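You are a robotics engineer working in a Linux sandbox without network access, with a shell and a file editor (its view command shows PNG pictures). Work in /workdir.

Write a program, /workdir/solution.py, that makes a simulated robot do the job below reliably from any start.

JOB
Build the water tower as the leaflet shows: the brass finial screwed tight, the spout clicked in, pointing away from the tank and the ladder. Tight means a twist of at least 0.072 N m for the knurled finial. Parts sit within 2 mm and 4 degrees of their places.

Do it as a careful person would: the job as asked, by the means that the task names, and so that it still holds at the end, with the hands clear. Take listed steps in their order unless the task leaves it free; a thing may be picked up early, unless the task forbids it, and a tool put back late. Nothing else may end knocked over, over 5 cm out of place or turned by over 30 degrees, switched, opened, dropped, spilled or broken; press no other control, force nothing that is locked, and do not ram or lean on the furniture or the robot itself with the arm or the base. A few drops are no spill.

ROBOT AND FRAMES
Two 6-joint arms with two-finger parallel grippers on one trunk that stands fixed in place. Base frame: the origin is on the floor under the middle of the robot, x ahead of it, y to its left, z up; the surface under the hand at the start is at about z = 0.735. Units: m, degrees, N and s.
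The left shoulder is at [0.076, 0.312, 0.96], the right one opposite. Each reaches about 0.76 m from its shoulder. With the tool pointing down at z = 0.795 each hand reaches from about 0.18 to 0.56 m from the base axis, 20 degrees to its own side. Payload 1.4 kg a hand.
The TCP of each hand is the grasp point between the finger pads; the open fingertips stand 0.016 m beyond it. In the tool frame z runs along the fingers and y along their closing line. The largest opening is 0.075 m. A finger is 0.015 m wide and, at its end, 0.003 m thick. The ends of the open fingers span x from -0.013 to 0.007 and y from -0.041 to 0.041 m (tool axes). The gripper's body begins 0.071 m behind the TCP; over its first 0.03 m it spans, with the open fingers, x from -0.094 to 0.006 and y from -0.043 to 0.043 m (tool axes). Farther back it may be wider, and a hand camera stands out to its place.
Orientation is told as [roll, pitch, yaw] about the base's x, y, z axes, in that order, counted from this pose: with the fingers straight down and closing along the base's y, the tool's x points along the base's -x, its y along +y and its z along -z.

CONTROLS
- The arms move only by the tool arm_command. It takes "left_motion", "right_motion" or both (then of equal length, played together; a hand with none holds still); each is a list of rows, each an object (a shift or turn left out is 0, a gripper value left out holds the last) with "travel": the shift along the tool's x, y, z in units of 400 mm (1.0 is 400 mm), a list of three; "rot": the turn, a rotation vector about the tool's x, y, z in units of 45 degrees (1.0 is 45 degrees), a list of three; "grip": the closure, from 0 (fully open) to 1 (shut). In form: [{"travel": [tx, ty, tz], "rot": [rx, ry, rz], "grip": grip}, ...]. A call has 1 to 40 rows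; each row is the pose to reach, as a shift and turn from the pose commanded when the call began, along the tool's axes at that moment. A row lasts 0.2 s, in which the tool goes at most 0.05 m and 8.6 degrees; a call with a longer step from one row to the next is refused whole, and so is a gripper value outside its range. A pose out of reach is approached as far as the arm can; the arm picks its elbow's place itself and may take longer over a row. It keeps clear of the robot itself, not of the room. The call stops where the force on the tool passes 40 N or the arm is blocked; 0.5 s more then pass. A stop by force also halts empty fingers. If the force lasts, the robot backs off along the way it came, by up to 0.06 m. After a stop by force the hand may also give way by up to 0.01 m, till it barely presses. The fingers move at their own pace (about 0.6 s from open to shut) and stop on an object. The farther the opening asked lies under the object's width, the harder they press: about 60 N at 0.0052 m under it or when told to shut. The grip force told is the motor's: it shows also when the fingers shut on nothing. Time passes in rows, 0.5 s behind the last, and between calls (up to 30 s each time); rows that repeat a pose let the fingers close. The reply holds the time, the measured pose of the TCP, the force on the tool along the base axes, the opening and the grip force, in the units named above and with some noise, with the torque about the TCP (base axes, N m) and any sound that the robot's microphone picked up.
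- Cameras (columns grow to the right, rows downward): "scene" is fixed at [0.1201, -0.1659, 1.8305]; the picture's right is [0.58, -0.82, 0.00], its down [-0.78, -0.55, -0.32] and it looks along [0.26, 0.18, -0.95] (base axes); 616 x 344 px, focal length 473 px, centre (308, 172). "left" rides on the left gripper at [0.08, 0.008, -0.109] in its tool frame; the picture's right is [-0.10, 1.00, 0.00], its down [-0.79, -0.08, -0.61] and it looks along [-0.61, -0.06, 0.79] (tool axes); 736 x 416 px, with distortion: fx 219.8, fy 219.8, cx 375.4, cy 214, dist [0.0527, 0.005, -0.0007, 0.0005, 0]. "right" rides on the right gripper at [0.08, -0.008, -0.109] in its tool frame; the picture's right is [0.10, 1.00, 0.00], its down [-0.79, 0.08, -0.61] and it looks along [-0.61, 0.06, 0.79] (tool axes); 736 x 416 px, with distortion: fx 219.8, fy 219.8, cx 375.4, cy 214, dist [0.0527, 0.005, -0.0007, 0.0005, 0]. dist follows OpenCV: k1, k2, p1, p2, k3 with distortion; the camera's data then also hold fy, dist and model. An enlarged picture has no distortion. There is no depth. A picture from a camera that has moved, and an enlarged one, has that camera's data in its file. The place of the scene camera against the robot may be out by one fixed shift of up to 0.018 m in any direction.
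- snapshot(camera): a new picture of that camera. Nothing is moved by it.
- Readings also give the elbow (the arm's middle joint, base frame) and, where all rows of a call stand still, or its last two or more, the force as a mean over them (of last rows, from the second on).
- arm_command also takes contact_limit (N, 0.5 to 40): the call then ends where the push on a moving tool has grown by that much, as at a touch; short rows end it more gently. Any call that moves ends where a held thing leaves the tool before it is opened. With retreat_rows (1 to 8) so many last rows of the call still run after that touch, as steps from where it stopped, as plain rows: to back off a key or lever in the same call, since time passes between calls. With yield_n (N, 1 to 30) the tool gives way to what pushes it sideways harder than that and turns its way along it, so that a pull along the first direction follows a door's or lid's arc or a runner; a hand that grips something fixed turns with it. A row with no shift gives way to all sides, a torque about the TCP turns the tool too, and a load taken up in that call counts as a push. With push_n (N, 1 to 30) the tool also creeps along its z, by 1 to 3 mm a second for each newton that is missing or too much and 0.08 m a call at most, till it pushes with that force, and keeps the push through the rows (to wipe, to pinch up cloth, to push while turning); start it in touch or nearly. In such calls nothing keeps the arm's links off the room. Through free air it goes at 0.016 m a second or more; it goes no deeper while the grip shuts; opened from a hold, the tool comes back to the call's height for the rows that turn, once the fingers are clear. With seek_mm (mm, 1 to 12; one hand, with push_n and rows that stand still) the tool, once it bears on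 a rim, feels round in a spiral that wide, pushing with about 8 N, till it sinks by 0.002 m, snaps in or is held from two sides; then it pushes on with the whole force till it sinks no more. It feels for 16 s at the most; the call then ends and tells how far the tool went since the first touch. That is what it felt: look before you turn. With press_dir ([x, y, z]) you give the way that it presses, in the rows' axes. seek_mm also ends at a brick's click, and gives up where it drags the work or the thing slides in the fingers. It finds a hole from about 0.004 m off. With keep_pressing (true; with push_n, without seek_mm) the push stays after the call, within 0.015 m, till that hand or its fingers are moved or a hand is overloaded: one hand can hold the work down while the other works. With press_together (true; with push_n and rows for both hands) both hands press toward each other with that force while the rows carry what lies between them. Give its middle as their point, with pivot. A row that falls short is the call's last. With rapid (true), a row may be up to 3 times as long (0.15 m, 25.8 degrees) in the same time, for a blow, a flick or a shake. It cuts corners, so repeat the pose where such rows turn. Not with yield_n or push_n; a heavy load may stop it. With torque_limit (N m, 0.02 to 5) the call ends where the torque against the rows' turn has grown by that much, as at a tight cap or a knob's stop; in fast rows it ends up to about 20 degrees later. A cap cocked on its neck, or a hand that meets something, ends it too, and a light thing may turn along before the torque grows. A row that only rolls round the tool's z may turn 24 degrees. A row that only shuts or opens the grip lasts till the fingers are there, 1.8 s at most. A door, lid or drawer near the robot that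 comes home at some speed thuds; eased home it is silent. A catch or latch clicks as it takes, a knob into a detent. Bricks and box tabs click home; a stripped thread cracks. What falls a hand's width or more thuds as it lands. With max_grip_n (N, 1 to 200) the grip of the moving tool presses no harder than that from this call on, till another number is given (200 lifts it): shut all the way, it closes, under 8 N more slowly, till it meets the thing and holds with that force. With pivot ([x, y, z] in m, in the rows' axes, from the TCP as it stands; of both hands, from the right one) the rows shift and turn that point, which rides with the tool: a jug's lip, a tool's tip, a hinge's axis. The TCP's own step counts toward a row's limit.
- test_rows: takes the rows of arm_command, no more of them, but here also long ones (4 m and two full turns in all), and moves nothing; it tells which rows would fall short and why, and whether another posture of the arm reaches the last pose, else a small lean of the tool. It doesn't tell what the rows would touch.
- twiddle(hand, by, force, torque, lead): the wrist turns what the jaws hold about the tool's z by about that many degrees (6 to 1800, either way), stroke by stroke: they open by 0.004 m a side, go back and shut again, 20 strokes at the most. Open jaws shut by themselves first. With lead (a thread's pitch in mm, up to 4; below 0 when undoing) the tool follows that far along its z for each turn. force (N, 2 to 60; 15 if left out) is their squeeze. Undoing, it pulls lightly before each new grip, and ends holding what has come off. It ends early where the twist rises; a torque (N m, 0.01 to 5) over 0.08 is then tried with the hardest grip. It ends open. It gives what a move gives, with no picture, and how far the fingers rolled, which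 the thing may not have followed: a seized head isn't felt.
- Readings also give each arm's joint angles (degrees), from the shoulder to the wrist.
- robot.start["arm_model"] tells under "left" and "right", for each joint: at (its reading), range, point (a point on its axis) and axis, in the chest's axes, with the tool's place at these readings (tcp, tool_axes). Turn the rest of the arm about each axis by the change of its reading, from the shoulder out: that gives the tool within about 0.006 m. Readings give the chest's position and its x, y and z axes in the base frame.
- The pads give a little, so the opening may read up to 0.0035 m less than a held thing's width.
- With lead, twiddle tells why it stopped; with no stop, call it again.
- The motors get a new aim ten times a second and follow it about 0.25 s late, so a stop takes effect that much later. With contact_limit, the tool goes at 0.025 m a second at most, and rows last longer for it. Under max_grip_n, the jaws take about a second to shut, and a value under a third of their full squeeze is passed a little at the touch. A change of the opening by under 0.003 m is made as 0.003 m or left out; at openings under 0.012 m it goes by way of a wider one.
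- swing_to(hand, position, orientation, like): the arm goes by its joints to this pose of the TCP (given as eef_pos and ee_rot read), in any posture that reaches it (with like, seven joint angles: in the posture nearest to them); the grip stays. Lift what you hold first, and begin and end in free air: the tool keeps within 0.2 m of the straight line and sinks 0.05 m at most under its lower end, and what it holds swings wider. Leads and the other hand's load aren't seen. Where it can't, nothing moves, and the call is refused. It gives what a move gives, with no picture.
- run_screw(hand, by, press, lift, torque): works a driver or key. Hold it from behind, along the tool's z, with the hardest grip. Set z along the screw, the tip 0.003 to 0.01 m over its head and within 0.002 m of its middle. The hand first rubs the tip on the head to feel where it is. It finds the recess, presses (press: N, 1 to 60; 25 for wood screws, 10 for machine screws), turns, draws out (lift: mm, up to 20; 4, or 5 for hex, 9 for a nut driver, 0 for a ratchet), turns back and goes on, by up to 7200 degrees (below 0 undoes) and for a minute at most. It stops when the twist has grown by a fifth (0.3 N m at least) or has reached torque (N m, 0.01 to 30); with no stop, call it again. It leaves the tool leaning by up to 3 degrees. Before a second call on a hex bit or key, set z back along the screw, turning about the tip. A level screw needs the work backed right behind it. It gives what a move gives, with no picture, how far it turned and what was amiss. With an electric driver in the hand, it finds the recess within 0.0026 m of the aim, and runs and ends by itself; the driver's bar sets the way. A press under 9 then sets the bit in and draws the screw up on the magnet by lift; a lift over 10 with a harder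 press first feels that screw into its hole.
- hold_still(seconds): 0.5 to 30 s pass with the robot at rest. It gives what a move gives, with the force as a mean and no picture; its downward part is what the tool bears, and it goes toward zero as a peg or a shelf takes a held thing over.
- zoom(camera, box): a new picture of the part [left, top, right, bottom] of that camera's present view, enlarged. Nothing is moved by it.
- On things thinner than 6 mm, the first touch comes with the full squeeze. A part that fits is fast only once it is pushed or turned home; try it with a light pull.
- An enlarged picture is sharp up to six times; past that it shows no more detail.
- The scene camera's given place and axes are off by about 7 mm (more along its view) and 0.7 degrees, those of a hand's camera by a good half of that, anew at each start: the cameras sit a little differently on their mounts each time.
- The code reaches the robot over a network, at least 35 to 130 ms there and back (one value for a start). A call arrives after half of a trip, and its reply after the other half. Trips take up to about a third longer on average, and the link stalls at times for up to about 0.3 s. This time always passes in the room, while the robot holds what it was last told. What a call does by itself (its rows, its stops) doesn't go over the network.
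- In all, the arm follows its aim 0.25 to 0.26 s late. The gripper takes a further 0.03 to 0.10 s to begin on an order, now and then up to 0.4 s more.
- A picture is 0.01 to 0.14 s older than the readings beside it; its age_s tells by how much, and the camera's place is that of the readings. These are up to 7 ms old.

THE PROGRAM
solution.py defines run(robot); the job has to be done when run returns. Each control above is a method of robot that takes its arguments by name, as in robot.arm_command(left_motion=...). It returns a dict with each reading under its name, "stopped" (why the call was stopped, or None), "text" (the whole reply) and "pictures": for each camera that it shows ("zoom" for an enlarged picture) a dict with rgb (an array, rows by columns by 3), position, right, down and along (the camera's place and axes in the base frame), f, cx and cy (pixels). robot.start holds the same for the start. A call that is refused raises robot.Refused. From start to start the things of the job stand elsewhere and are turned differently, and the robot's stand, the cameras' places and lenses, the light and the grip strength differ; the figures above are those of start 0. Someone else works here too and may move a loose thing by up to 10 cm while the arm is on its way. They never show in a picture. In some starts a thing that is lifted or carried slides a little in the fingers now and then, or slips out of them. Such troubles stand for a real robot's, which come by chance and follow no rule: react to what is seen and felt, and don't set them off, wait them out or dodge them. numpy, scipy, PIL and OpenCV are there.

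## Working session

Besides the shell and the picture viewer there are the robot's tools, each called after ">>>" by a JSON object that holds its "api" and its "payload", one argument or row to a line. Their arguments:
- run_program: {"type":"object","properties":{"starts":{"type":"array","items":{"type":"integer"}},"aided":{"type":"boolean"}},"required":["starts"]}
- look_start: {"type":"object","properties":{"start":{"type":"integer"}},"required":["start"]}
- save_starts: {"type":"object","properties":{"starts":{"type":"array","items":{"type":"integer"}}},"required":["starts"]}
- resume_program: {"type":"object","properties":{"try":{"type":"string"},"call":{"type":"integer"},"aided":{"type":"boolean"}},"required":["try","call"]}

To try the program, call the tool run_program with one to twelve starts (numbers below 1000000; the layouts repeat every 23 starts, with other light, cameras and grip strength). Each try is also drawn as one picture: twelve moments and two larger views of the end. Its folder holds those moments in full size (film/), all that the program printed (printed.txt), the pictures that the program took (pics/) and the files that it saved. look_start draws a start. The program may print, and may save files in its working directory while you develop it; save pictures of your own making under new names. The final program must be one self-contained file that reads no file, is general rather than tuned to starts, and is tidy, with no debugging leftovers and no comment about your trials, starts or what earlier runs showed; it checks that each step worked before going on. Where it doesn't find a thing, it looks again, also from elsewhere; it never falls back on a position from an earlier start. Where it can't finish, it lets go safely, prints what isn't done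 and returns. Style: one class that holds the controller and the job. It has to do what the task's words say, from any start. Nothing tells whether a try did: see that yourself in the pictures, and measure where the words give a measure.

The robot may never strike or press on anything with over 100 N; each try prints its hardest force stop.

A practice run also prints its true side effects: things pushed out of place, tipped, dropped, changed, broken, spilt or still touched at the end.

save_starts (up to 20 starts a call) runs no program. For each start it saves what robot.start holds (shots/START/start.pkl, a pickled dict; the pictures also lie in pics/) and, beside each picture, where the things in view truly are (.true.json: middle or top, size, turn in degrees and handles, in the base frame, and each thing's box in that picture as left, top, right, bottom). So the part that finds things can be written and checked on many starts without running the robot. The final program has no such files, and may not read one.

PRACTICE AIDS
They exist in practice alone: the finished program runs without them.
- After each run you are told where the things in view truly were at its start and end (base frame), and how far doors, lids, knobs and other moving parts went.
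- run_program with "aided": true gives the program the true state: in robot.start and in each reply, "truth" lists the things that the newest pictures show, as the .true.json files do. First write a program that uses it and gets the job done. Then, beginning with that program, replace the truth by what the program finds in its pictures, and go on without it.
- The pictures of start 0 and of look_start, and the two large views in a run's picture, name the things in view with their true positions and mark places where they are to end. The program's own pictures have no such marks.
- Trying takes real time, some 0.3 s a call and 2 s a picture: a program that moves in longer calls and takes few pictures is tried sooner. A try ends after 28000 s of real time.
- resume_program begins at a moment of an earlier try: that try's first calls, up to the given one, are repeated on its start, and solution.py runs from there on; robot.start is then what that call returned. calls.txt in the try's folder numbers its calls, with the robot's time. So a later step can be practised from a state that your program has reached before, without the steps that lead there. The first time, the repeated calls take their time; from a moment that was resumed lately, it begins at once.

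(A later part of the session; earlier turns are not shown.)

```bash
cd /workdir && for s in 0 9 16 22 3; do echo == $s; grep "PLAN\|SETBACK\| bear " runs/024_start$s/log.txt | cut -c1-150 | sed 's/ lag / /' | grep -v "n[1-9] " ; done | head -220
```

```text
== 0
[82] PLAN shaft left take az-25/t55 (87.8,267.7,-0.1;t0.2,y65.4) w18 1.7s
[97] PLAN shaft left put az-75/t34 (-105.0,87.0,0.0;t0.0,y15.0) w18 9.4s
[100] PLAN shaft left put az-0/t49 (93.0,126.0,0.0;t0.0,y0.0) w18 8.7s
[115] PLAN shaft right take az0/t50 (89.6,124.0,0.7;t0.3,y90.2) w18 1.5s
[130] PLAN shaft right put az-45/t43 (84.0,-210.0,0.0;t0.0,y45.0) w18 10.1s
[143] PLAN shaft right take az-45/t55 (83.4,-206.7,0.6;t0.2,y45.5) w18 1.8s
[157] PLAN shaft right take az-46/t55 (82.8,-208.9,1.1;t0.1,y44.5) w18 1.1s
[168] PLAN shaft right take az-67/t50 (107.9,-228.4,-2.4;t6.0,y23.1) w18 1.6s
[174] PLAN shaft right take az-45/t55 (82.6,-206.9,0.6;t0.2,y44.7) w18 1.2s
[185] PLAN shaft right take az-67/t50 (109.1,-229.4,-2.3;t5.9,y22.6) w18 1.0s
[191] PLAN shaft right take az-45/t55 (82.5,-207.1,0.4;t0.2,y44.7) w18 2.4s
[202] PLAN shaft right take az-64/t51 (107.0,-228.3,-2.5;t4.5,y25.5) w18 1.0s
[208] PLAN shaft right take az-45/t55 (82.6,-206.6,0.4;t0.4,y44.8) w18 1.3s
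[219] PLAN shaft right take az14/t52/l4 (113.5,-234.1,-3.1;t4.6,y14.5) w18 1.6s
[228] PLAN shaft right take az44/t55 (82.4,-209.0,1.0;t0.4,y44.0) w18 1.4s
[242] PLAN shaft right put az-0/t55 (0.0,0.0,8.0;t0.0,y0.0) w18 0.1s
[285] bear r n23 [ 4.8  0.2  5.5 -0.1 -1.8 -0.2] F [-8.  -1.7 13.2] w17.5 part (2.4,-1.5,12.0;t1.1,y0.1)
[293] bear r n27 [ 4.2  1.4  5.2  0.8 -1.8 -0.4] F [-7.5 -2.2  9.4] w17.5 part (1.8,0.3,11.6;t1.0,y-0.2)
[301] bear r n30 [ 3.3  1.4  2.8  0.6 -1.  -0.1] F [0.9 1.3 1.8] w17.5 part (0.2,0.2,9.2;t0.2,y0.1)
[309] PLAN leg left take az0/t45 (25.0,155.0,0.0;t0.0,y0.0) w8 3.0s
[325] PLAN leg left put az-90/t45 (21.0,23.0,8.0;t0.0,y0.0) w8 0.0s
[351] bear l n31 [ 0.7 -2.7  2.6 -1.3  0.2 -0.3] F [ 5.3 -0.7  0.7] w7.5 part (19.2,22.9,8.0;t0.9,y-90.0)
[359] PLAN leg right take az0/t45 (25.0,200.0,0.0;t0.0,y0.0) w8 2.3s
[373] PLAN leg right put az90/t45 (21.0,-23.0,8.0;t0.0,y0.0) w8 0.0s
[393] bear r n28 [0.9 1.9 1.3 1.  0.2 0.3] F [ 4.2 -2.  -0.6] w7.5 part (20.2,-22.6,8.8;t0.6,y90.2)
[401] PLAN leg left take az0/t50 (25.0,245.0,0.0;t0.0,y0.0) w8 2.9s
[416] PLAN leg left put az0/t50 (-21.0,23.0,8.0;t0.0,y0.0) w8 0.1s
[432] bear l n29 [ 4.8 -3.1  7.5 -0.5 -2.   0.6] F [-0.5 -3.9  4.8] w7.5 part (-17.6,21.8,13.2;t1.3,y0.2)
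[443] bear l n28 [ 2.2 -1.6  2.9 -0.6 -0.5  0.2] F [-2.5  4.   0.8] w7.5 part (-21.3,23.5,8.6;t0.3,y-0.1)
[451] PLAN leg left take az-90/t50 (25.0,290.0,0.0;t0.0,y0.0) w8 1.9s
[465] PLAN leg left put az-0/t50 (-21.0,-23.0,8.0;t0.0,y0.0) w8 0.0s
[488] bear l n31 [ 3.3 -1.2  2.2  0.3 -1.5  0.3] F [-0.7 -2.9  1.6] w7.5 part (-19.4,-21.7,7.8;t1.2,y90.0)
[496] PLAN deck right take az-83/t21 (-76.2,-206.0,3.6;t1.1,y-173.4) w58 0.3s
[513] PLAN deck right put az90/t20 (0.0,0.0,70.0;t0.0,y0.0) w58 0.0s
[556] PLAN tank right take az65/t29 (9.2,-157.2,-2.3;t0.5,y4.7) w54 2.6s
[572] PLAN tank right put az30/t30 (0.0,0.0,79.0;t0.0,y0.0) w54 0.1s
[611] PLAN roof right take az-75/t21 (61.0,-302.3,3.0;t0.6,y0.0) w59 2.5s
[628] PLAN roof right put az15/t20 (0.0,0.0,129.0;t0.0,y0.0) w59 0.1s
[655] PLAN finial right take az-79/t-21 (-162.3,-202.5,7.2;t91.2,y-79.0) w15 0.7s
[670] PLAN finial right put az-15/t70 (0.0,0.0,149.0;t0.0,y0.0) w15 0.1s
[795] SETBACK finial the right hand was stopped: stopped in row 12 (right hand): the force on the tool passed its limit at 40 N (the readings are from
[828] PLAN ladder right take az90/t50 (-55.0,300.0,0.0;t0.0,y0.0) w14 0.7s
[841] PLAN ladder right put az90/t50 (0.0,-59.0,8.0;t0.0,y0.0) w14 0.0s
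[860] bear r n29 [ 1.8  4.   5.7  1.9  0.1 -0.1] F [ 2.6 -5.1  6.6] w13.0 part (0.4,-55.9,13.4;t1.3,y-0.1)
[868] bear r n27 [ 0.3  3.1  4.9  2.  -0.1 -0. ] F [-2.5 -2.1  8.6] w13.0 part (-1.0,-56.7,12.7;t1.3,y-0.1)
[887] bear r n28 [ 1.6  0.6  1.  -0.  -0.1  0.1] F [1.5 0.7 1.2] w13.0 part (0.2,-60.4,8.4;t0.7,y0.1)
[895] PLAN spout right take az30/t0 (-140.9,193.8,7.3;t90.2,y173.8) w12 5.2s
[909] PLAN spout right put az60/t-0 (0.9,-212.2,6.0;t90.0,y60.0) w12 3.5s
[921] PLAN spout right take az-120/t-36 (0.6,-213.2,10.3;t90.6,y-152.5) w4 2.7s
[938] PLAN spout right put az90/t55 (-55.0,215.0,0.0;t0.0,y-90.0) w4 2.6s
[953] bear r n29 [1.4 3.  3.1 1.  0.  0. ] F [ 2.1  1.3 -1.8] w3.0 part (-55.8,215.1,0.8;t0.5,y-90.2)
[961] PLAN spout left take az-92/t55 (-55.0,215.3,0.1;t0.0,y-92.1) w4 0.6s
[976] PLAN spout left put az-0/t55 (0.5,42.6,73.0;t0.0,y-0.1) w4 0.0s
[996] bear l n30 [ 1.5 -1.4  4.2 -1.1 -1.1  0. ] F [-1.6  3.   1.1] w3.0 part (0.1,42.5,74.4;t0.5,y-0.4)
[1005] bear l n13 [ 0.9 -0.3  1.3 -0.1 -0.6  0. ] F [-0.6  3.  -2.3] w3.0 part (2.1,42.2,74.3;t0.6,y-0.2)
== 9
[58] PLAN shaft left take az-109/t55 (-162.2,-127.3,0.7;t0.2,y71.1) w18 1.5s
[73] PLAN shaft left put az-0/t55 (0.0,0.0,8.0;t0.0,y0.0) w18 0.1s
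[107] SETBACK shaft the left hand was stopped: out of reach ['advance', 'put', 'set_down', 'enter', 'slide_down', 'lower', 'glide', 'play', 'play']
[141] bear l n27 [ 3.2 -1.1  6.1 -0.6 -1.4  0.1] F [-5.6  4.5  7.5] w17.5 part (0.6,0.3,12.1;t0.6,y179.8)
[149] bear l n26 [ 2.5 -0.3  3.3 -0.5 -1.4  0.2] F [ 0.6 -1.1 -0.3] w17.5 part (-0.1,1.2,9.2;t0.6,y179.9)
[157] PLAN leg left take az0/t45 (25.0,155.0,0.0;t0.0,y0.0) w8 2.9s
[171] PLAN leg left put az-90/t45 (21.0,23.0,8.0;t0.0,y0.0) w8 0.0s
[189] bear l n29 [ 1.5 -2.2  1.8 -1.4 -0.2 -0.3] F [ 5.2 -2.5  0.2] w7.4 part (20.6,22.5,8.3;t0.7,y-90.2)
[197] PLAN leg right take az0/t60 (25.0,200.0,0.0;t0.0,y0.0) w8 1.8s
[214] PLAN leg right put az90/t61 (21.0,-23.0,8.0;t0.0,y0.0) w8 0.0s
[235] bear r n32 [ 0.8  1.8  2.5  1.1 -0.4  0.3] F [ 4.6 -0.7  0.7] w7.6 part (19.9,-22.9,8.3;t0.4,y90.0)
[243] PLAN leg left take az0/t50 (25.0,245.0,0.0;t0.0,y0.0) w8 1.5s
[257] PLAN leg left put az-0/t51 (-21.0,23.0,8.0;t0.0,y0.0) w8 0.0s
[277] bear l n29 [ 2.5 -1.6  1.9 -0.2 -1.1  0.3] F [ 1.  -3.3 -0.6] w7.4 part (-21.3,23.0,8.2;t0.4,y0.1)
[285] PLAN leg left take az0/t45 (25.0,290.0,0.0;t0.0,y0.0) w8 1.3s
[300] PLAN leg left put az-0/t46 (-21.0,-23.0,8.0;t0.0,y0.0) w8 0.0s
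[316] bear l n30 [ 2.6 -1.5  2.4 -0.  -1.2  0.1] F [ 0.4 -4.4  0.1] w7.4 part (-20.8,-22.8,8.7;t0.6,y-0.0)
[324] PLAN deck right take az-75/t30 (-119.6,-351.1,3.7;t0.5,y-165.3) w58 0.2s
[342] PLAN deck right put az90/t30 (0.0,0.0,70.0;t0.0,y0.0) w58 0.0s
[425] PLAN tank right take az15/t40 (54.6,-279.9,-1.5;t0.4,y0.1) w54 1.6s
[441] PLAN tank right put az30/t40 (0.0,0.0,79.0;t0.0,y0.0) w54 0.1s
[489] PLAN roof right take az-30/t30 (-53.7,-156.6,2.3;t0.2,y-0.0) w59 2.6s
[503] PLAN roof right put az30/t30 (0.0,0.0,129.0;t0.0,y0.0) w59 0.1s
[531] PLAN finial right take az-50/t49 (50.5,-365.0,7.5;t89.2,y-50.3) w15 0.3s
[547] PLAN finial right take az-51/t40 (47.7,-365.3,5.8;t89.7,y-50.5) w15 0.1s
[561] PLAN finial right put az-75/t-50 (0.0,0.0,149.0;t0.0,y0.0) w15 0.1s
[741] PLAN ladder left take az0/t50 (-55.0,300.0,0.0;t0.0,y0.0) w3 0.8s
[757] PLAN ladder left put az0/t50 (0.0,-59.0,8.0;t0.0,y0.0) w3 0.0s
[773] bear l n40 [ 2.4 -1.5  2.9 -0.3 -1.2 -0. ] F [-0.2 -4.1  2.2] w2.1 part (0.4,-59.1,8.5;t0.5,y-0.2)
[781] PLAN spout left take az-70/t30 (120.5,182.9,5.7;t90.1,y-151.0) w12 3.2s
[797] PLAN spout left put az60/t30 (-129.9,248.2,6.0;t90.0,y-120.0) w12 4.0s
[809] PLAN spout left take az60/t-35 (-130.1,247.4,5.6;t90.0,y157.0) w4 1.7s
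[822] PLAN spout left put az-90/t55 (-55.0,215.0,0.0;t0.0,y90.0) w4 1.8s
[829] SETBACK spout the left hand was stopped: out of reach ['advance', 'put', 'set_down', 'glide', 'play', 'play']
[830] PLAN spout left put az-90/t55 (-55.0,215.0,0.0;t0.0,y90.0) w4 1.8s
[852] bear l n28 [ 0.2 -2.4  1.2 -1.   0.1 -0.2] F [ 2.6  1.4 -1.4] w3.0 part (-56.0,213.9,0.6;t0.4,y89.6)
[860] PLAN spout left take az1/t40 (-54.3,214.4,0.1;t0.2,y90.6) w12 0.2s
[875] PLAN spout left put az-90/t40 (-0.4,43.5,72.9;t0.1,y-0.1) w12 0.0s
[898] bear l n29 [ 3.  -1.7  6.1 -1.1 -0.6 -0.3] F [3.5 1.4 4.4] w11.0 part (1.3,43.4,78.0;t0.5,y-0.3)
[906] bear l n26 [ 0.5 -2.   3.2 -0.9 -0.7 -0.4] F [-4.1  2.  -0.6] w11.0 part (-1.2,43.2,75.1;t0.4,y-0.3)
[916] bear l n11 [ 0.4  0.6 -0.3  0.3 -0.  -0.2] F [-6.2  2.1 -3.4] w11.0 part (-0.1,44.1,72.5;t0.3,y-0.3)
== 16
[44] PLAN shaft right take az122/t50 (-112.1,114.3,0.5;t0.3,y32.4) w18 2.0s
[61] PLAN shaft right put az-0/t47 (0.0,0.0,8.0;t0.0,y0.0) w18 0.1s
[106] bear r n24 [ 3.8  1.2  5.4 -0.3 -1.4 -0.5] F [-7.8 -1.7  8.9] w17.7 part (1.2,-0.9,12.0;t0.9,y-90.3)
[114] bear r n28 [ 1.9  1.8  1.9  0.4 -0.9  0. ] F [-1.1 -2.2  1.4] w17.7 part (-1.0,0.2,8.5;t0.1,y-89.8)
[122] PLAN leg left take az0/t45 (25.0,155.0,0.0;t0.0,y0.0) w8 2.8s
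[136] PLAN leg left put az-90/t45 (21.0,23.0,8.0;t0.0,y0.0) w8 0.0s
[154] bear l n29 [ 1.  -3.8  6.8 -2.1  0.6 -0.5] F [4.1 0.8 5.7] w7.5 part (19.5,20.8,13.1;t1.8,y-90.1)
[168] bear l n30 [ 1.  -2.8  3.2 -1.  -0.6 -0.7] F [-5.3  3.8  1.6] w7.5 part (20.2,22.7,9.3;t0.3,y-90.5)
[176] PLAN leg right take az0/t45 (25.0,200.0,0.0;t0.0,y0.0) w8 2.9s
[190] PLAN leg right put az90/t45 (21.0,-23.0,8.0;t0.0,y0.0) w8 0.0s
[212] bear r n29 [ 1.4  2.6  1.8  1.2 -0.3  0.3] F [ 4.5 -1.4  0.2] w7.5 part (20.7,-22.2,9.0;t0.6,y90.2)
[220] PLAN leg left take az0/t50 (25.0,245.0,0.0;t0.0,y0.0) w8 2.5s
[235] PLAN leg left put az0/t50 (-21.0,23.0,8.0;t0.0,y0.0) w8 0.0s
[251] bear l n31 [ 6.3 -2.1  6.7 -0.3 -2.   0.7] F [-0.8 -2.6  5.3] w7.5 part (-16.4,23.0,12.8;t1.3,y0.3)
[267] bear l n29 [ 5.1 -1.1  6.2 -0.8 -1.7  0.4] F [-3.7  3.9  6.9] w7.5 part (-17.8,23.8,12.2;t0.9,y0.1)
[284] bear l n29 [ 3.5 -2.7  1.5 -0.4 -0.6  0.5] F [ 2.4 -3.9  1.5] w7.5 part (-20.0,22.6,7.6;t0.2,y0.2)
[292] PLAN leg left take az-90/t45 (25.0,290.0,0.0;t0.0,y0.0) w8 1.7s
[306] PLAN leg left put az0/t46 (-21.0,-23.0,8.0;t0.0,y0.0) w8 0.0s
[334] bear l n38 [0. 0. 0. 0. 0. 0.] F [-1.6  0.2  5.2] w7.5 part (-15.6,-18.8,16.4;t6.7,y90.9)
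[334] SETBACK leg the left hand was stopped: out of reach ['advance', 'put', 'set_down', 'enter', 'plug_in', 'slide_in', 'slide_in', 'bear', 'glide', 
[335] PLAN leg left put az-90/t41 (-108.0,93.0,0.0;t0.0,y0.0) w8 15.2s
[351] PLAN leg right take az90/t48 (-105.7,89.1,0.3;t1.6,y0.5) w8 3.1s
[365] PLAN leg right put az0/t50 (-21.0,-23.0,8.0;t0.0,y0.0) w8 0.0s
[378] bear r n26 [ 6.5  1.4  6.1  0.1 -2.3 -0.7] F [-2.9 -0.7  5.5] w7.8 part (-16.7,-23.2,13.2;t1.5,y-90.5)
[388] bear r n31 [ 2.3  0.2  1.4  0.6 -0.5 -0.5] F [-1.2 -0.9  0.5] w7.8 part (-21.8,-24.2,8.3;t0.4,y-90.2)
[396] PLAN deck right take az-21/t20 (-38.0,-369.7,2.8;t0.7,y-110.6) w58 0.1s
[413] PLAN deck right put az90/t20 (0.0,0.0,70.0;t0.0,y0.0) w58 0.0s
[453] PLAN tank right take az60/t30 (8.6,-209.1,-2.6;t0.4,y-0.0) w54 2.4s
[467] PLAN tank right put az30/t30 (0.0,0.0,79.0;t0.0,y0.0) w54 0.2s
[504] PLAN roof right take az75/t9 (-119.6,-165.1,0.9;t0.6,y-0.2) w59 2.0s
[518] PLAN roof right put az30/t10 (0.0,0.0,129.0;t0.0,y0.0) w59 0.1s
[599] SETBACK roof the roof does not slide down the rod ['advance', 'put', 'set_down', 'enter', 'slide_down']
[641] PLAN finial right take az97/t-1 (-14.5,-162.0,8.7;t90.5,y96.8) w15 0.6s
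[655] PLAN finial right put az-15/t90 (0.0,0.0,149.0;t0.0,y0.0) w15 0.1s
[781] SETBACK finial the right hand was stopped: stopped in row 1 (right hand): the force on the tool passed its limit at 40 N (the readings are from 
[818] PLAN ladder right take az90/t50 (-55.0,300.0,0.0;t0.0,y0.0) w14 1.3s
[831] PLAN ladder right put az90/t50 (0.0,-59.0,8.0;t0.0,y0.0) w14 0.0s
[847] bear r n29 [0.2 4.2 6.1 2.5 0.4 0.1] F [ 2.5 -4.2  7.4] w13.0 part (-1.7,-55.8,13.5;t2.0,y0.0)
[858] bear r n29 [ 0.3  2.7  1.1  0.8 -0.2  0.2] F [-3.7  0.8  1. ] w13.0 part (-1.2,-58.2,8.3;t0.1,y0.1)
[866] PLAN spout right take az124/t10 (-87.9,36.0,5.5;t89.9,y56.9) w12 4.5s
[880] PLAN spout right put az90/t10 (-26.9,-186.5,6.0;t90.0,y90.0) w12 3.5s
[892] PLAN spout right take az-90/t-36 (-26.3,-188.3,8.2;t90.9,y-88.0) w4 2.7s
[906] PLAN spout right put az90/t54 (-55.0,215.0,0.0;t0.0,y-90.0) w4 2.4s
[922] bear r n30 [ 2.2  3.7  3.   1.4 -0.2  0.2] F [1.9 1.8 0.9] w3.1 part (-54.7,215.8,0.2;t0.6,y-90.0)
[930] PLAN spout left take az-91/t50 (-54.6,215.7,0.1;t0.3,y-90.6) w4 0.6s
[944] PLAN spout left put az0/t50 (0.1,43.2,73.0;t0.1,y0.2) w4 0.0s
[964] bear l n31 [ 4.1 -1.7  7.3 -0.1 -1.8  0.1] F [-0.5 -1.9  6. ] w3.1 part (2.7,43.6,78.0;t1.1,y-0.0)
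[974] bear l n32 [ 1.3 -2.1  3.2 -0.6 -0.8 -0. ] F [-2.6  4.4  0.4] w3.1 part (-1.0,43.0,73.7;t0.1,y-0.1)
[984] bear l n15 [-0.2 -1.1  0.1 -0.1  0.  -0.2] F [ 0.  -1.3 -1.3] w3.1 part (0.0,42.2,73.0;t0.0,y0.1)
== 22
[60] PLAN shaft right take az61/t55 (-20.9,183.4,0.2;t0.3,y60.5) w18 1.1s
[73] PLAN shaft right put az-0/t54 (0.0,0.0,8.0;t0.0,y0.0) w18 0.0s
[117] bear r n24 [ 3.3  1.7  5.7 -0.1 -1.6 -0.1] F [-6.5  1.   9.4] w17.6 part (0.8,-0.1,11.7;t0.9,y0.1)
[125] bear r n26 [ 4.2  1.6  6.   0.4 -1.4 -0.5] F [-8.7 -3.7  8.3] w17.6 part (1.5,0.0,12.0;t0.5,y-0.3)
[133] bear r n28 [ 3.   1.6  3.7  0.2 -0.6 -0.1] F [0.6 0.3 1.6] w17.6 part (-0.2,-0.0,9.5;t0.4,y0.1)
[141] PLAN leg left take az0/t45 (25.0,155.0,0.0;t0.0,y0.0) w8 2.6s
[155] PLAN leg left put az-90/t45 (21.0,23.0,8.0;t0.0,y0.0) w8 0.0s
[174] bear l n29 [ 1.  -2.8  2.6 -1.7  0.3 -0.5] F [-0.9  3.4  0.5] w7.7 part (19.5,22.0,8.2;t1.2,y-90.2)
[182] PLAN leg right take az0/t50 (25.0,200.0,0.0;t0.0,y0.0) w8 2.0s
[197] PLAN leg right put az-0/t51 (75.0,-285.0,0.0;t0.0,y0.0) w8 10.4s
[217] PLAN leg right take az-0/t46 (76.5,-286.2,2.1;t1.1,y-0.1) w8 1.4s
[230] PLAN leg right put az90/t46 (21.0,-23.0,8.0;t0.0,y0.0) w8 0.0s
[247] bear r n28 [ 0.2  2.3  1.5  1.4 -0.2  0.5] F [ 0.2 -3.   0. ] w7.7 part (19.6,-21.9,8.6;t0.8,y90.4)
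[255] PLAN leg left take az0/t50 (25.0,245.0,0.0;t0.0,y0.0) w8 1.9s
[270] PLAN leg left put az0/t50 (-21.0,23.0,8.0;t0.0,y0.0) w8 0.0s
[291] bear l n29 [ 2.5 -2.2  2.5 -0.1 -1.3  0.2] F [ 2.2 -4.1 -0.9] w7.7 part (-20.9,23.1,8.3;t0.7,y-0.1)
[299] PLAN leg left take az0/t45 (25.0,290.0,0.0;t0.0,y0.0) w8 1.5s
[313] PLAN leg left put az0/t45 (-21.0,-23.0,8.0;t0.0,y0.0) w8 0.0s
[327] bear l n30 [ 4.1 -0.7  7.1  0.4 -2.   0.1] F [-2.8 -0.5  6.9] w7.7 part (-18.4,-20.9,12.8;t1.6,y-0.2)
[344] bear l n33 [ 4.2 -1.2  6.6 -0.5 -1.8  0.1] F [-5.2  5.3  4.9] w7.7 part (-18.6,-22.2,12.1;t1.0,y-0.2)
[358] bear l n32 [ 6.9 -7.5  7.6 -1.1 -2.  -0.6] F [ 3.  -5.7  4.2] w7.7 part (-15.8,-29.1,12.7;t1.3,y-0.8)
[372] bear l n33 [ 1.5 -2.1  1.6 -1.  -0.7  0.4] F [-0.4  0.3  2.5] w7.7 part (-22.1,-23.3,7.0;t0.4,y0.2)
[380] PLAN deck right take az-84/t-30 (-135.4,-302.5,3.8;t0.4,y6.4) w58 0.2s
[398] PLAN deck right put az-90/t-30 (0.0,0.0,70.0;t0.0,y0.0) w58 0.0s
[446] PLAN tank right take az35/t40 (10.8,-195.9,-2.3;t0.2,y4.9) w54 1.7s
[461] PLAN tank right put az15/t40 (0.0,0.0,79.0;t0.0,y0.0) w54 0.1s
[509] PLAN roof right take az75/t29 (-103.5,-162.3,1.2;t0.8,y0.4) w59 1.6s
[524] PLAN roof right put az30/t30 (0.0,0.0,129.0;t0.0,y0.0) w59 0.1s
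[552] PLAN finial right take az44/t-1 (-9.2,-344.1,7.6;t90.7,y44.3) w15 0.5s
[566] PLAN finial right put az-15/t90 (0.0,0.0,149.0;t0.0,y0.0) w15 0.1s
[734] PLAN ladder right take az90/t50 (-55.0,300.0,0.0;t0.0,y0.0) w14 0.6s
[750] PLAN ladder right put az90/t50 (0.0,-59.0,8.0;t0.0,y0.0) w14 0.0s
[753] PLAN ladder right put az-75/t50 (-15.0,-231.0,0.0;t0.0,y15.0) w14 6.4s
[769] PLAN ladder right take az106/t-38 (-14.4,-233.5,1.9;t2.0,y-164.4) w14 1.1s
[774] PLAN ladder right take az105/t-40 (-12.4,-237.4,1.3;t0.4,y-165.4) w14 1.1s
[788] PLAN ladder right put az-90/t-40 (0.0,-59.0,8.0;t0.0,y0.0) w14 0.0s
[802] bear r n24 [ 0.5  3.8  6.6  2.3 -0.4  0.3] F [-4.3 -0.8  5. ] w13.1 part (-0.9,-56.1,12.9;t1.5,y0.3)
[808] bear r n26 [ 1.7  3.8  6.7  2.9 -0.4  0.2] F [ 3.7 -3.1  3.8] w13.1 part (0.3,-55.9,13.0;t2.0,y0.2)
[814] bear r n26 [ 1.1  0.6  1.3  0.6 -0.1 -0.3] F [-4.3  0.   3. ] w13.1 part (-0.3,-60.2,7.6;t0.4,y-0.3)
[822] SETBACK spout no way to grasp the spout ['advance', 'plan', 'plan', 'plan', 'plan']
[822] SETBACK spout no way to grasp the spout ['advance', 'plan', 'plan', 'plan', 'plan']
[822] SETBACK spout no way to grasp the spout ['advance', 'plan', 'plan', 'plan', 'plan']
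[822] SETBACK spout no way to grasp the spout ['advance', 'plan', 'plan', 'plan', 'plan']
[822] SETBACK spout no way to grasp the spout ['advance', 'plan', 'plan', 'plan', 'plan']
[822] SETBACK spout no way to grasp the spout ['advance', 'plan', 'plan', 'plan', 'plan']
== 3
[86] PLAN shaft right take az65/t55 (-162.5,268.2,0.6;t0.2,y64.9) w18 0.7s
[103] PLAN shaft right put az0/t52 (0.0,0.0,8.0;t0.0,y0.0) w18 0.0s
[143] bear r n26 [ 4.1  0.6  6.8 -0.2 -1.6 -0.3] F [-4.6 -1.   3.5] w17.2 part (1.4,-1.3,12.0;t0.9,y-0.1)
[151] bear r n27 [ 3.9  1.3  5.9  0.3 -1.1 -0.3] F [-5.  -4.3  5.2] w17.2 part (0.8,-0.3,11.1;t0.2,y-0.1)
[159] bear r n30 [ 2.3  2.1  3.6  0.4 -0.8 -0.3] F [1.4 1.  1.9] w17.2 part (-0.9,0.6,8.8;t0.1,y-0.1)
[167] PLAN leg left take az0/t45 (25.0,155.0,0.0;t0.0,y0.0) w8 1.7s
[181] PLAN leg left put az-90/t45 (21.0,23.0,8.0;t0.0,y0.0) w8 0.1s
[197] bear l n31 [ 1.2 -2.7  3.  -1.7 -0.  -0.1] F [9.1 1.7 1.3] w7.6 part (20.1,21.8,8.7;t1.1,y-89.9)
[205] PLAN leg left take az0/t30 (25.0,200.0,0.0;t0.0,y0.0) w8 18.5s
[222] PLAN leg left put az0/t30 (-105.0,84.0,0.0;t0.0,y0.0) w8 6.0s
[242] PLAN leg right take az0/t50 (-104.8,84.5,0.0;t0.2,y0.1) w8 2.0s
[256] PLAN leg right put az90/t50 (21.0,-23.0,8.0;t0.0,y0.0) w8 0.0s
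[277] bear r n30 [ 1.   2.7  2.5  1.5 -0.2  0.4] F [5.3 0.1 0.5] w7.6 part (20.0,-22.0,8.3;t0.8,y90.2)
[285] PLAN leg left take az0/t50 (25.0,245.0,0.0;t0.0,y0.0) w8 1.6s
[302] PLAN leg left put az0/t50 (-21.0,23.0,8.0;t0.0,y0.0) w8 0.0s
[323] bear l n31 [ 5.6 -1.9  6.8  0.2 -2.1  0.5] F [-3.8  2.5  5. ] w7.6 part (-17.9,23.0,12.5;t1.4,y0.3)
[337] bear l n32 [ 1.6 -2.8  2.7 -0.7 -0.8 -0. ] F [-3.2  2.4  2.4] w7.6 part (-22.6,21.7,8.3;t0.3,y-0.2)
[345] PLAN leg left take az0/t45 (25.0,290.0,0.0;t0.0,y0.0) w8 0.9s
[361] PLAN leg left put az0/t45 (-21.0,-23.0,8.0;t0.0,y0.0) w8 0.0s
[377] bear l n33 [ 5.5 -1.7  7.   0.1 -2.1  0.3] F [ 0.4 -1.2  5.6] w7.6 part (-17.4,-22.7,12.8;t1.4,y0.2)
[389] bear l n36 [ 1.5 -1.7  3.7 -0.5 -1.1  0.1] F [-6.1  5.5  2.2] w7.6 part (-22.2,-23.2,9.4;t0.3,y-0.1)
[397] PLAN deck right take az38/t-0 (-91.4,-152.2,3.2;t0.2,y127.6) w58 1.4s
[411] PLAN deck right put az-60/t-0 (-69.0,-165.0,0.0;t0.0,y30.0) w58 0.9s
[426] PLAN deck right take az-60/t-20 (-70.9,-164.3,1.7;t0.6,y30.2) w58 0.2s
[441] PLAN deck right put az-90/t-20 (0.0,0.0,70.0;t0.0,y0.0) w58 0.0s
```

```bash
cd /workdir && awk -F'[][]' '$2>=30 && $2<=90' runs/024_start3/log.txt | cut -c1-130 | grep -v "travel\|set_jaws" | head -150
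```

```text
[32]   fit look 0.81/891 [ 0.4  0.4  1.2 -0.1 -0.1 -0. ] sd [0.6 0.6 0.6 0.1 0.1 0.1]
[35]   fit look 0.86/427 [-1.   0.8 -3.5 -0.1  0.1  0.3] sd [0.6 0.6 0.4 0.1 0.1 0.1]
[36]   fit identify 0.96/228 [-0.2 -0.3  1.1  0.4  0.9 -0.1] sd [0.1 0.1 0.6 0.2 0.1 1.1]
[36]   fit identify 0.22/199 [-0.4  1.  -0.1 -1.1 -2.5 -1.5] sd [0.2 0.2 0.8 1.3 0.4 0.2]
[36]   fit identify 0.23/199 [-0.3  1.1 -0.1 -1.3 -2.7 -1.5] sd [0.2 0.2 0.8 1.2 0.4 0.2]
[36]   fit identify 0.17/269 [0.6 1.8 1.1 1.5 1.9 2.1] sd [0.  0.1 0.6 1.2 0.4 0.1]
[36]   fit identify 0.17/258 [0.6 1.8 1.2 1.6 1.8 2. ] sd [0.  0.1 0.6 1.2 0.3 0.1]
[37]   fit identify 0.79/320 [-0.8 -3.   3.6 -0.1 -0.2 -7.4] sd [0.1 0.1 0.6 0.5 0.5 0.1]
[37]   fit identify 0.78/320 [-0.6 -1.7  3.4  0.2  0.1  7.6] sd [0.1 0.1 0.6 0.6 0.4 0.1]
[37]   fit identify 0.92/320 [-0.5 -1.6  3.2 -0.2  0.1 -7.4] sd [0.1 0.1 0.5 0.4 0.5 0.1]
[37]   fit identify 0.92/320 [-0.3 -0.3  3.2 -0.1  0.2  7.6] sd [0.1 0.1 0.5 0.4 0.5 0.1]
[37]   fit identify 0.09/320 [ 1.9 -2.9 -0.6  0.6 -0.5 -0.6] sd [0.1 0.1 0.6 0.5 0.6 0.1]
[38]   fit identify 1.00/250 [-2.1  0.5  2.5 -0.3  0.2  1. ] sd [0.5 0.1 0.6 0.3 0.3 1.4]
[39]   fit identify 0.76/134 [0.1 0.  0.3 0.6 0.4 5.2] sd [0.4 0.1 0.9 0.8 1.3 0.4]
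[39]   fit identify 0.76/134 [ 0.1  0.   0.3  0.6  0.6 -9.8] sd [0.4 0.1 0.9 0.8 1.3 0.4]
[42]   fit look 0.72/441 [ 1.3 -1.5 -2.2 -0.   0.2 -0. ] sd [0.5 0.4 0.4 0.1 0.1 0.1]
[45]   fit look 0.79/363 [-1.7  2.8  1.9 -0.2  0.1 -0. ] sd [0.6 0.7 0.6 0.1 0.1 0.1]
[46]   fit identify 0.12/297 [ 4.5 -3.1 -0.4 -1.3  4.   8.9] sd [0.2 0.5 0.5 0.2 0.1 0.1]
[46]   fit identify 0.12/302 [ 7.5 -1.2 -0.5 -0.5 -1.2 -8.1] sd [0.2 0.5 0.5 0.2 0.1 0.1]
[46]   fit identify 0.02/311 [ 5.9  2.4 -0.3  0.3 -0.5  1.8] sd [0.2 0.5 0.5 0.2 0.1 0.1]
[46]   fit identify 0.07/315 [ 1.7 -3.2  0.   0.6 -0.6 13.3] sd [0.2 0.5 0.5 0.2 0.2 0.1]
[46]   fit identify 0.03/317 [ 3.1 -0.8  0.5  0.6  0.9 -1.4] sd [0.2 0.4 0.5 0.2 0.2 0.1]
[47]   fit identify 0.08/246 [ 3.7 -3.3 -1.4  2.1 -0.7  7.4] sd [0.2 1.5 0.6 0.5 0.2 0.2]
[47]   fit identify 0.10/265 [ 6.   3.3  1.1 -0.   2.1  7.3] sd [0.2 1.5 0.6 0.7 0.2 0.5]
[47]   fit identify 0.06/288 [-0.9 -1.5 -0.5 -0.1 -0.1 10.1] sd [0.2 1.4 0.6 0.6 0.2 0.4]
[47]   fit identify 0.06/247 [-0.6  2.6 -0.8  0.  -1.6 -3.7] sd [0.2 1.2 0.5 0.9 0.2 0.6]
[47]   fit identify 0.14/264 [6.8 5.4 1.  0.9 3.4 3.6] sd [0.2 1.4 0.5 0.9 0.2 0.5]
[48]   fit identify 0.13/300 [ 6.2 -0.6  0.   0.3 -2.4  6.9] sd [0.2 0.4 0.6 0.2 0.1 0.1]
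[48]   fit identify 0.09/316 [ 4.3 -5.  -0.6  0.9 -1.5 11.6] sd [0.2 0.4 0.5 0.2 0.3 0.1]
[48]   fit identify 0.13/301 [ 8.   2.7  0.   0.8 -1.8 -9. ] sd [0.2 0.4 0.6 0.2 0.1 0.1]
[48]   fit identify 0.06/316 [ 6.2  3.7 -0.3  1.3 -1.6 -3.7] sd [0.2 0.5 0.6 0.3 0.3 0.1]
[48]   fit identify 0.02/299 [ 7.7 -3.  -0.3  1.4 -0.4  1. ] sd [0.2 0.4 0.6 0.3 0.2 0.2]
[49]   fit identify 0.94/250 [  0.4  -2.3   0.6   0.2  -0.  -10.1] sd [0.1 1.8 0.5 0.5 0.1 0.4]
[49]   fit identify 0.59/251 [ 0.3 -3.1  0.5 -1.7 -0.2  1.1] sd [0.1 1.7 0.4 0.5 0.1 0.6]
[49]   fit identify 0.94/250 [ 0.4 -2.3  0.6  0.2 -0.1  4.9] sd [0.1 1.8 0.5 0.5 0.1 0.4]
[49]   fit identify 0.94/250 [ 0.4 -2.5  0.7  0.2 -0.1 19.9] sd [0.1 1.8 0.5 0.5 0.1 0.4]
[49]   fit identify 0.57/249 [ 0.8 -2.4  0.3 -2.   0.1 12.8] sd [0.1 1.7 0.5 0.5 0.1 0.6]
[52]   fit look 0.78/435 [-0.6 -0.6 -0.2 -0.  -0.1 -0. ] sd [0.6 0.4 0.5 0.1 0.1 0.1]
[53]   fit identify 0.12/310 [ 5.1 -4.9 -0.4 -2.5 -2.7 14.5] sd [0.2 0.2 0.5 0.2 0.2 0.1]
[53]   fit identify 0.14/317 [ 7.9  6.6 -0.5 -2.6 -3.7  3.3] sd [0.2 0.2 0.5 0.2 0.2 0.1]
[53]   fit identify 0.20/290 [ 7.4  1.8 -1.1 -1.  -2.1 -5.7] sd [0.2 0.2 0.5 0.2 0.1 0.1]
[53]   fit identify 0.14/316 [ 2.5 -3.2 -0.4 -0.7  0.1  2.8] sd [0.2 0.2 0.4 0.3 0.3 0.1]
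[53]   fit identify 0.09/313 [ 5.   3.2 -0.8 -1.1 -0.9 -2.8] sd [0.2 0.2 0.4 0.3 0.2 0.1]
[56]   fit look 0.71/415 [ 0.5  0.6 -0.4 -0.1  0.1 -0.1] sd [0.4 0.4 0.5 0.  0.1 0.1]
[60]   fit look 0.81/442 [1.1 2.5 0.8 0.1 0.2 0. ] sd [0.3 0.3 0.3 0.1 0.1 0.1]
[63]   fit look 0.78/433 [-0.9  0.7  3.1 -0.4  0.   0. ] sd [0.6 0.4 0.6 0.1 0.1 0.1]
[64]   fit identify 0.09/281 [ 4.3 -2.1  0.   0.3 -0.8  6.3] sd [0.2 0.6 0.6 0.2 0.1 0.1]
[64]   fit identify 0.11/281 [ 5.8  0.6 -0.5 -1.4 -0.2 -7.6] sd [0.2 0.6 0.5 0.2 0.1 0.1]
[64]   fit identify 0.01/278 [ 5.2 -0.9  0.3 -1.   0.3 -1.5] sd [0.2 0.6 0.5 0.3 0.2 0.1]
[67]   fit look 0.74/323 [ 0.4  0.5 -1.4 -0.1 -0.  -0. ] sd [0.7 0.5 0.7 0.1 0.1 0. ]
[68]   fit identify 0.26/243 [ 1.4  2.1  0.4 -0.4  3.9 -7.8] sd [0.1 1.3 0.7 0.3 0.2 0.2]
[68]   fit identify 0.27/240 [ 3.7  3.  -0.7  0.5  3.8  6.1] sd [0.1 1.4 0.7 0.3 0.2 0.2]
[68]   fit identify 0.16/286 [  5.3   2.3  -0.3   1.3   4.8 -17. ] sd [0.1 1.4 0.7 0.3 0.1 0.2]
[68]   fit identify 0.17/295 [ 6.5 -0.8  1.2  0.1  4.8 15.5] sd [0.1 1.2 0.6 0.4 0.1 0.3]
[68]   fit identify 0.12/296 [ 6.4  0.6 -0.4  1.1  0.5 -4.6] sd [0.1 1.3 0.6 0.4 0.1 0.2]
[69]   fit identify 0.11/228 [ 4.2 -3.4 -0.2 -1.6  4.1  9.5] sd [0.1 0.1 0.7 0.2 0.1 0.1]
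[69]   fit identify 0.15/317 [ 0.2  0.2 -0.6 -0.9  0.7 -1.3] sd [0.1 0.1 0.5 0.4 0.3 0.1]
[69]   fit identify 0.17/300 [-0.9  1.2 -0.3 -0.1  3.   0.3] sd [0.1 0.1 0.4 0.6 0.3 0.1]
[69]   fit identify 0.11/239 [ 4.4 -0.9 -0.3  0.3  3.2 -8.4] sd [0.1 0.1 0.6 0.2 0.2 0.1]
[69]   fit identify 0.13/245 [ 2.6 -3.9 -0.3 -4.5  1.5 -6.6] sd [0.1 0.1 0.6 0.2 0.1 0.1]
[70]   fit identify 0.17/281 [ 1.5  2.2 -1.5  0.7  4.2 -7.4] sd [0.1 0.6 0.6 0.2 0.1 0.1]
[70]   fit identify 0.17/270 [ 6.   0.5  0.1  1.5  1.  -2.7] sd [0.1 0.7 0.7 0.3 0.1 0.1]
[70]   fit identify 0.17/312 [ 6.8  1.1 -0.3 -0.3  4.8  0.3] sd [0.  0.5 0.5 0.3 0.1 0.2]
[70]   fit identify 0.17/264 [ 4.5  0.2 -0.5 -0.2  2.3  1.7] sd [0.1 0.7 0.7 0.2 0.1 0.1]
[70]   fit identify 0.10/314 [ 7.8 -2.2  0.3  0.4  1.8 -2.8] sd [0.  0.6 0.6 0.2 0.1 0.2]
[73]   fit look 0.93/161 [-1.2  2.5 -1.5  0.   0.2 -0. ] sd [0.6 0.6 0.6 0.1 0.1 0. ]
[74]   fit identify 0.19/221 [ 5.8  6.1  0.4  1.5 -1.9 -6.1] sd [0.1 0.1 0.7 0.2 0.3 0.2]
[74]   fit identify 0.11/318 [-0.4  0.2 -0.7  1.2  1.7 -0. ] sd [0.1 0.1 0.6 0.5 0.4 0.1]
[74]   fit identify 0.18/243 [ 4.3  4.6 -0.4 -0.5 -0.6  9.5] sd [0.1 0.1 0.7 0.2 0.2 0.1]
[74]   fit identify 0.16/318 [ 1.9  2.2 -0.2  1.5  1.8  7.3] sd [0.1 0.1 0.6 0.8 0.4 0.1]
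[74]   fit identify 0.15/308 [ 9.  -5.1  0.6  2.7  1.7  7.8] sd [0.1 0.1 0.7 0.7 0.6 0.1]
[77]   fit look 0.84/426 [-0.2 -0.1 -0.9 -0.1  0.1  0.1] sd [0.5 0.5 0.5 0.1 0.1 0.1]
[80]   fit look 0.76/423 [ 0.4  0.7 -0.4 -0.1  0.3  0. ] sd [0.4 0.3 0.4 0.1 0.1 0.1]
[81]   fit identify 0.11/300 [ 8.3 -3.4 -1.8  1.5  0.4 -0.1] sd [0.3 0.5 0.5 0.2 0.2 0.2]
[81]   fit identify 0.10/301 [12.3 -8.  -1.1  1.1 -2.8 17.4] sd [0.3 0.6 0.6 0.2 0.2 0.1]
[81]   fit identify 0.09/290 [ 8.5 -0.  -0.9  1.8 -0.6 -0.6] sd [0.3 0.5 0.5 0.2 0.1 0.1]
[81]   fit identify 0.04/269 [ 0.1 -0.1 -0.2  0.6 -0.7  2.5] sd [0.3 0.5 0.5 0.3 0.2 0.2]
[81]   fit identify 0.01/295 [-1.5  0.4 -0.   0.6 -1.6  2.6] sd [0.4 0.8 0.7 0.2 0.3 0.1]
[82]   fit identify 0.26/314 [ 9.7 -4.6 -1.8  3.   2.9 -9.9] sd [0.3 1.  0.6 0.3 0.1 0.2]
[82]   fit identify 0.06/315 [ 8.3 -6.3 -1.5  0.4 -0.5  3.2] sd [0.2 0.7 0.4 0.2 0.2 0.2]
[82]   fit identify 0.13/311 [ 5.8  6.4  0.1  1.8  0.4 -4. ] sd [0.3 0.9 0.5 0.3 0.1 0.3]
[82]   fit identify 0.16/298 [ 4.7 -3.2 -1.5 -1.9  2.1 -6.2] sd [0.3 0.8 0.5 0.2 0.1 0.2]
[82]   fit identify 0.16/317 [ 7.7 -0.6 -0.1  0.1  1.1  2.4] sd [0.3 1.  0.6 0.2 0.1 0.2]
[85]   fit look 0.78/427 [ 0.6 -0.6  0.8  0.1  0.2 -0.1] sd [0.4 0.3 0.4 0.1 0.1 0.1]
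[86]   fit identify 0.06/291 [ 4.1  0.2 -0.7  1.4 -0.3 -7.1] sd [0.2 1.  0.5 0.2 0.1 0.1]
[86]   fit identify 0.02/308 [ 1.1  0.4 -0.8 -1.1  0.8 -4.5] sd [0.2 0.9 0.5 0.2 0.1 0.1]
[86]   fit identify 0.06/293 [ 7.4  1.9 -0.5 -0.7 -2.3  8.6] sd [0.2 1.  0.5 0.2 0.1 0.1]
[86]   fit identify 0.02/312 [-0.7  0.7 -0.1  2.1  2.4 -3.7] sd [0.2 0.9 0.5 0.2 0.1 0.1]
[86]   fit identify 0.01/313 [ 0.7  2.7 -0.4  0.1  1.3  7.9] sd [0.2 0.9 0.5 0.2 0.1 0.2]
[86] PLAN shaft right take az65/t55 (-162.5,268.2,0.6;t0.2,y64.9) w18 0.7s
```

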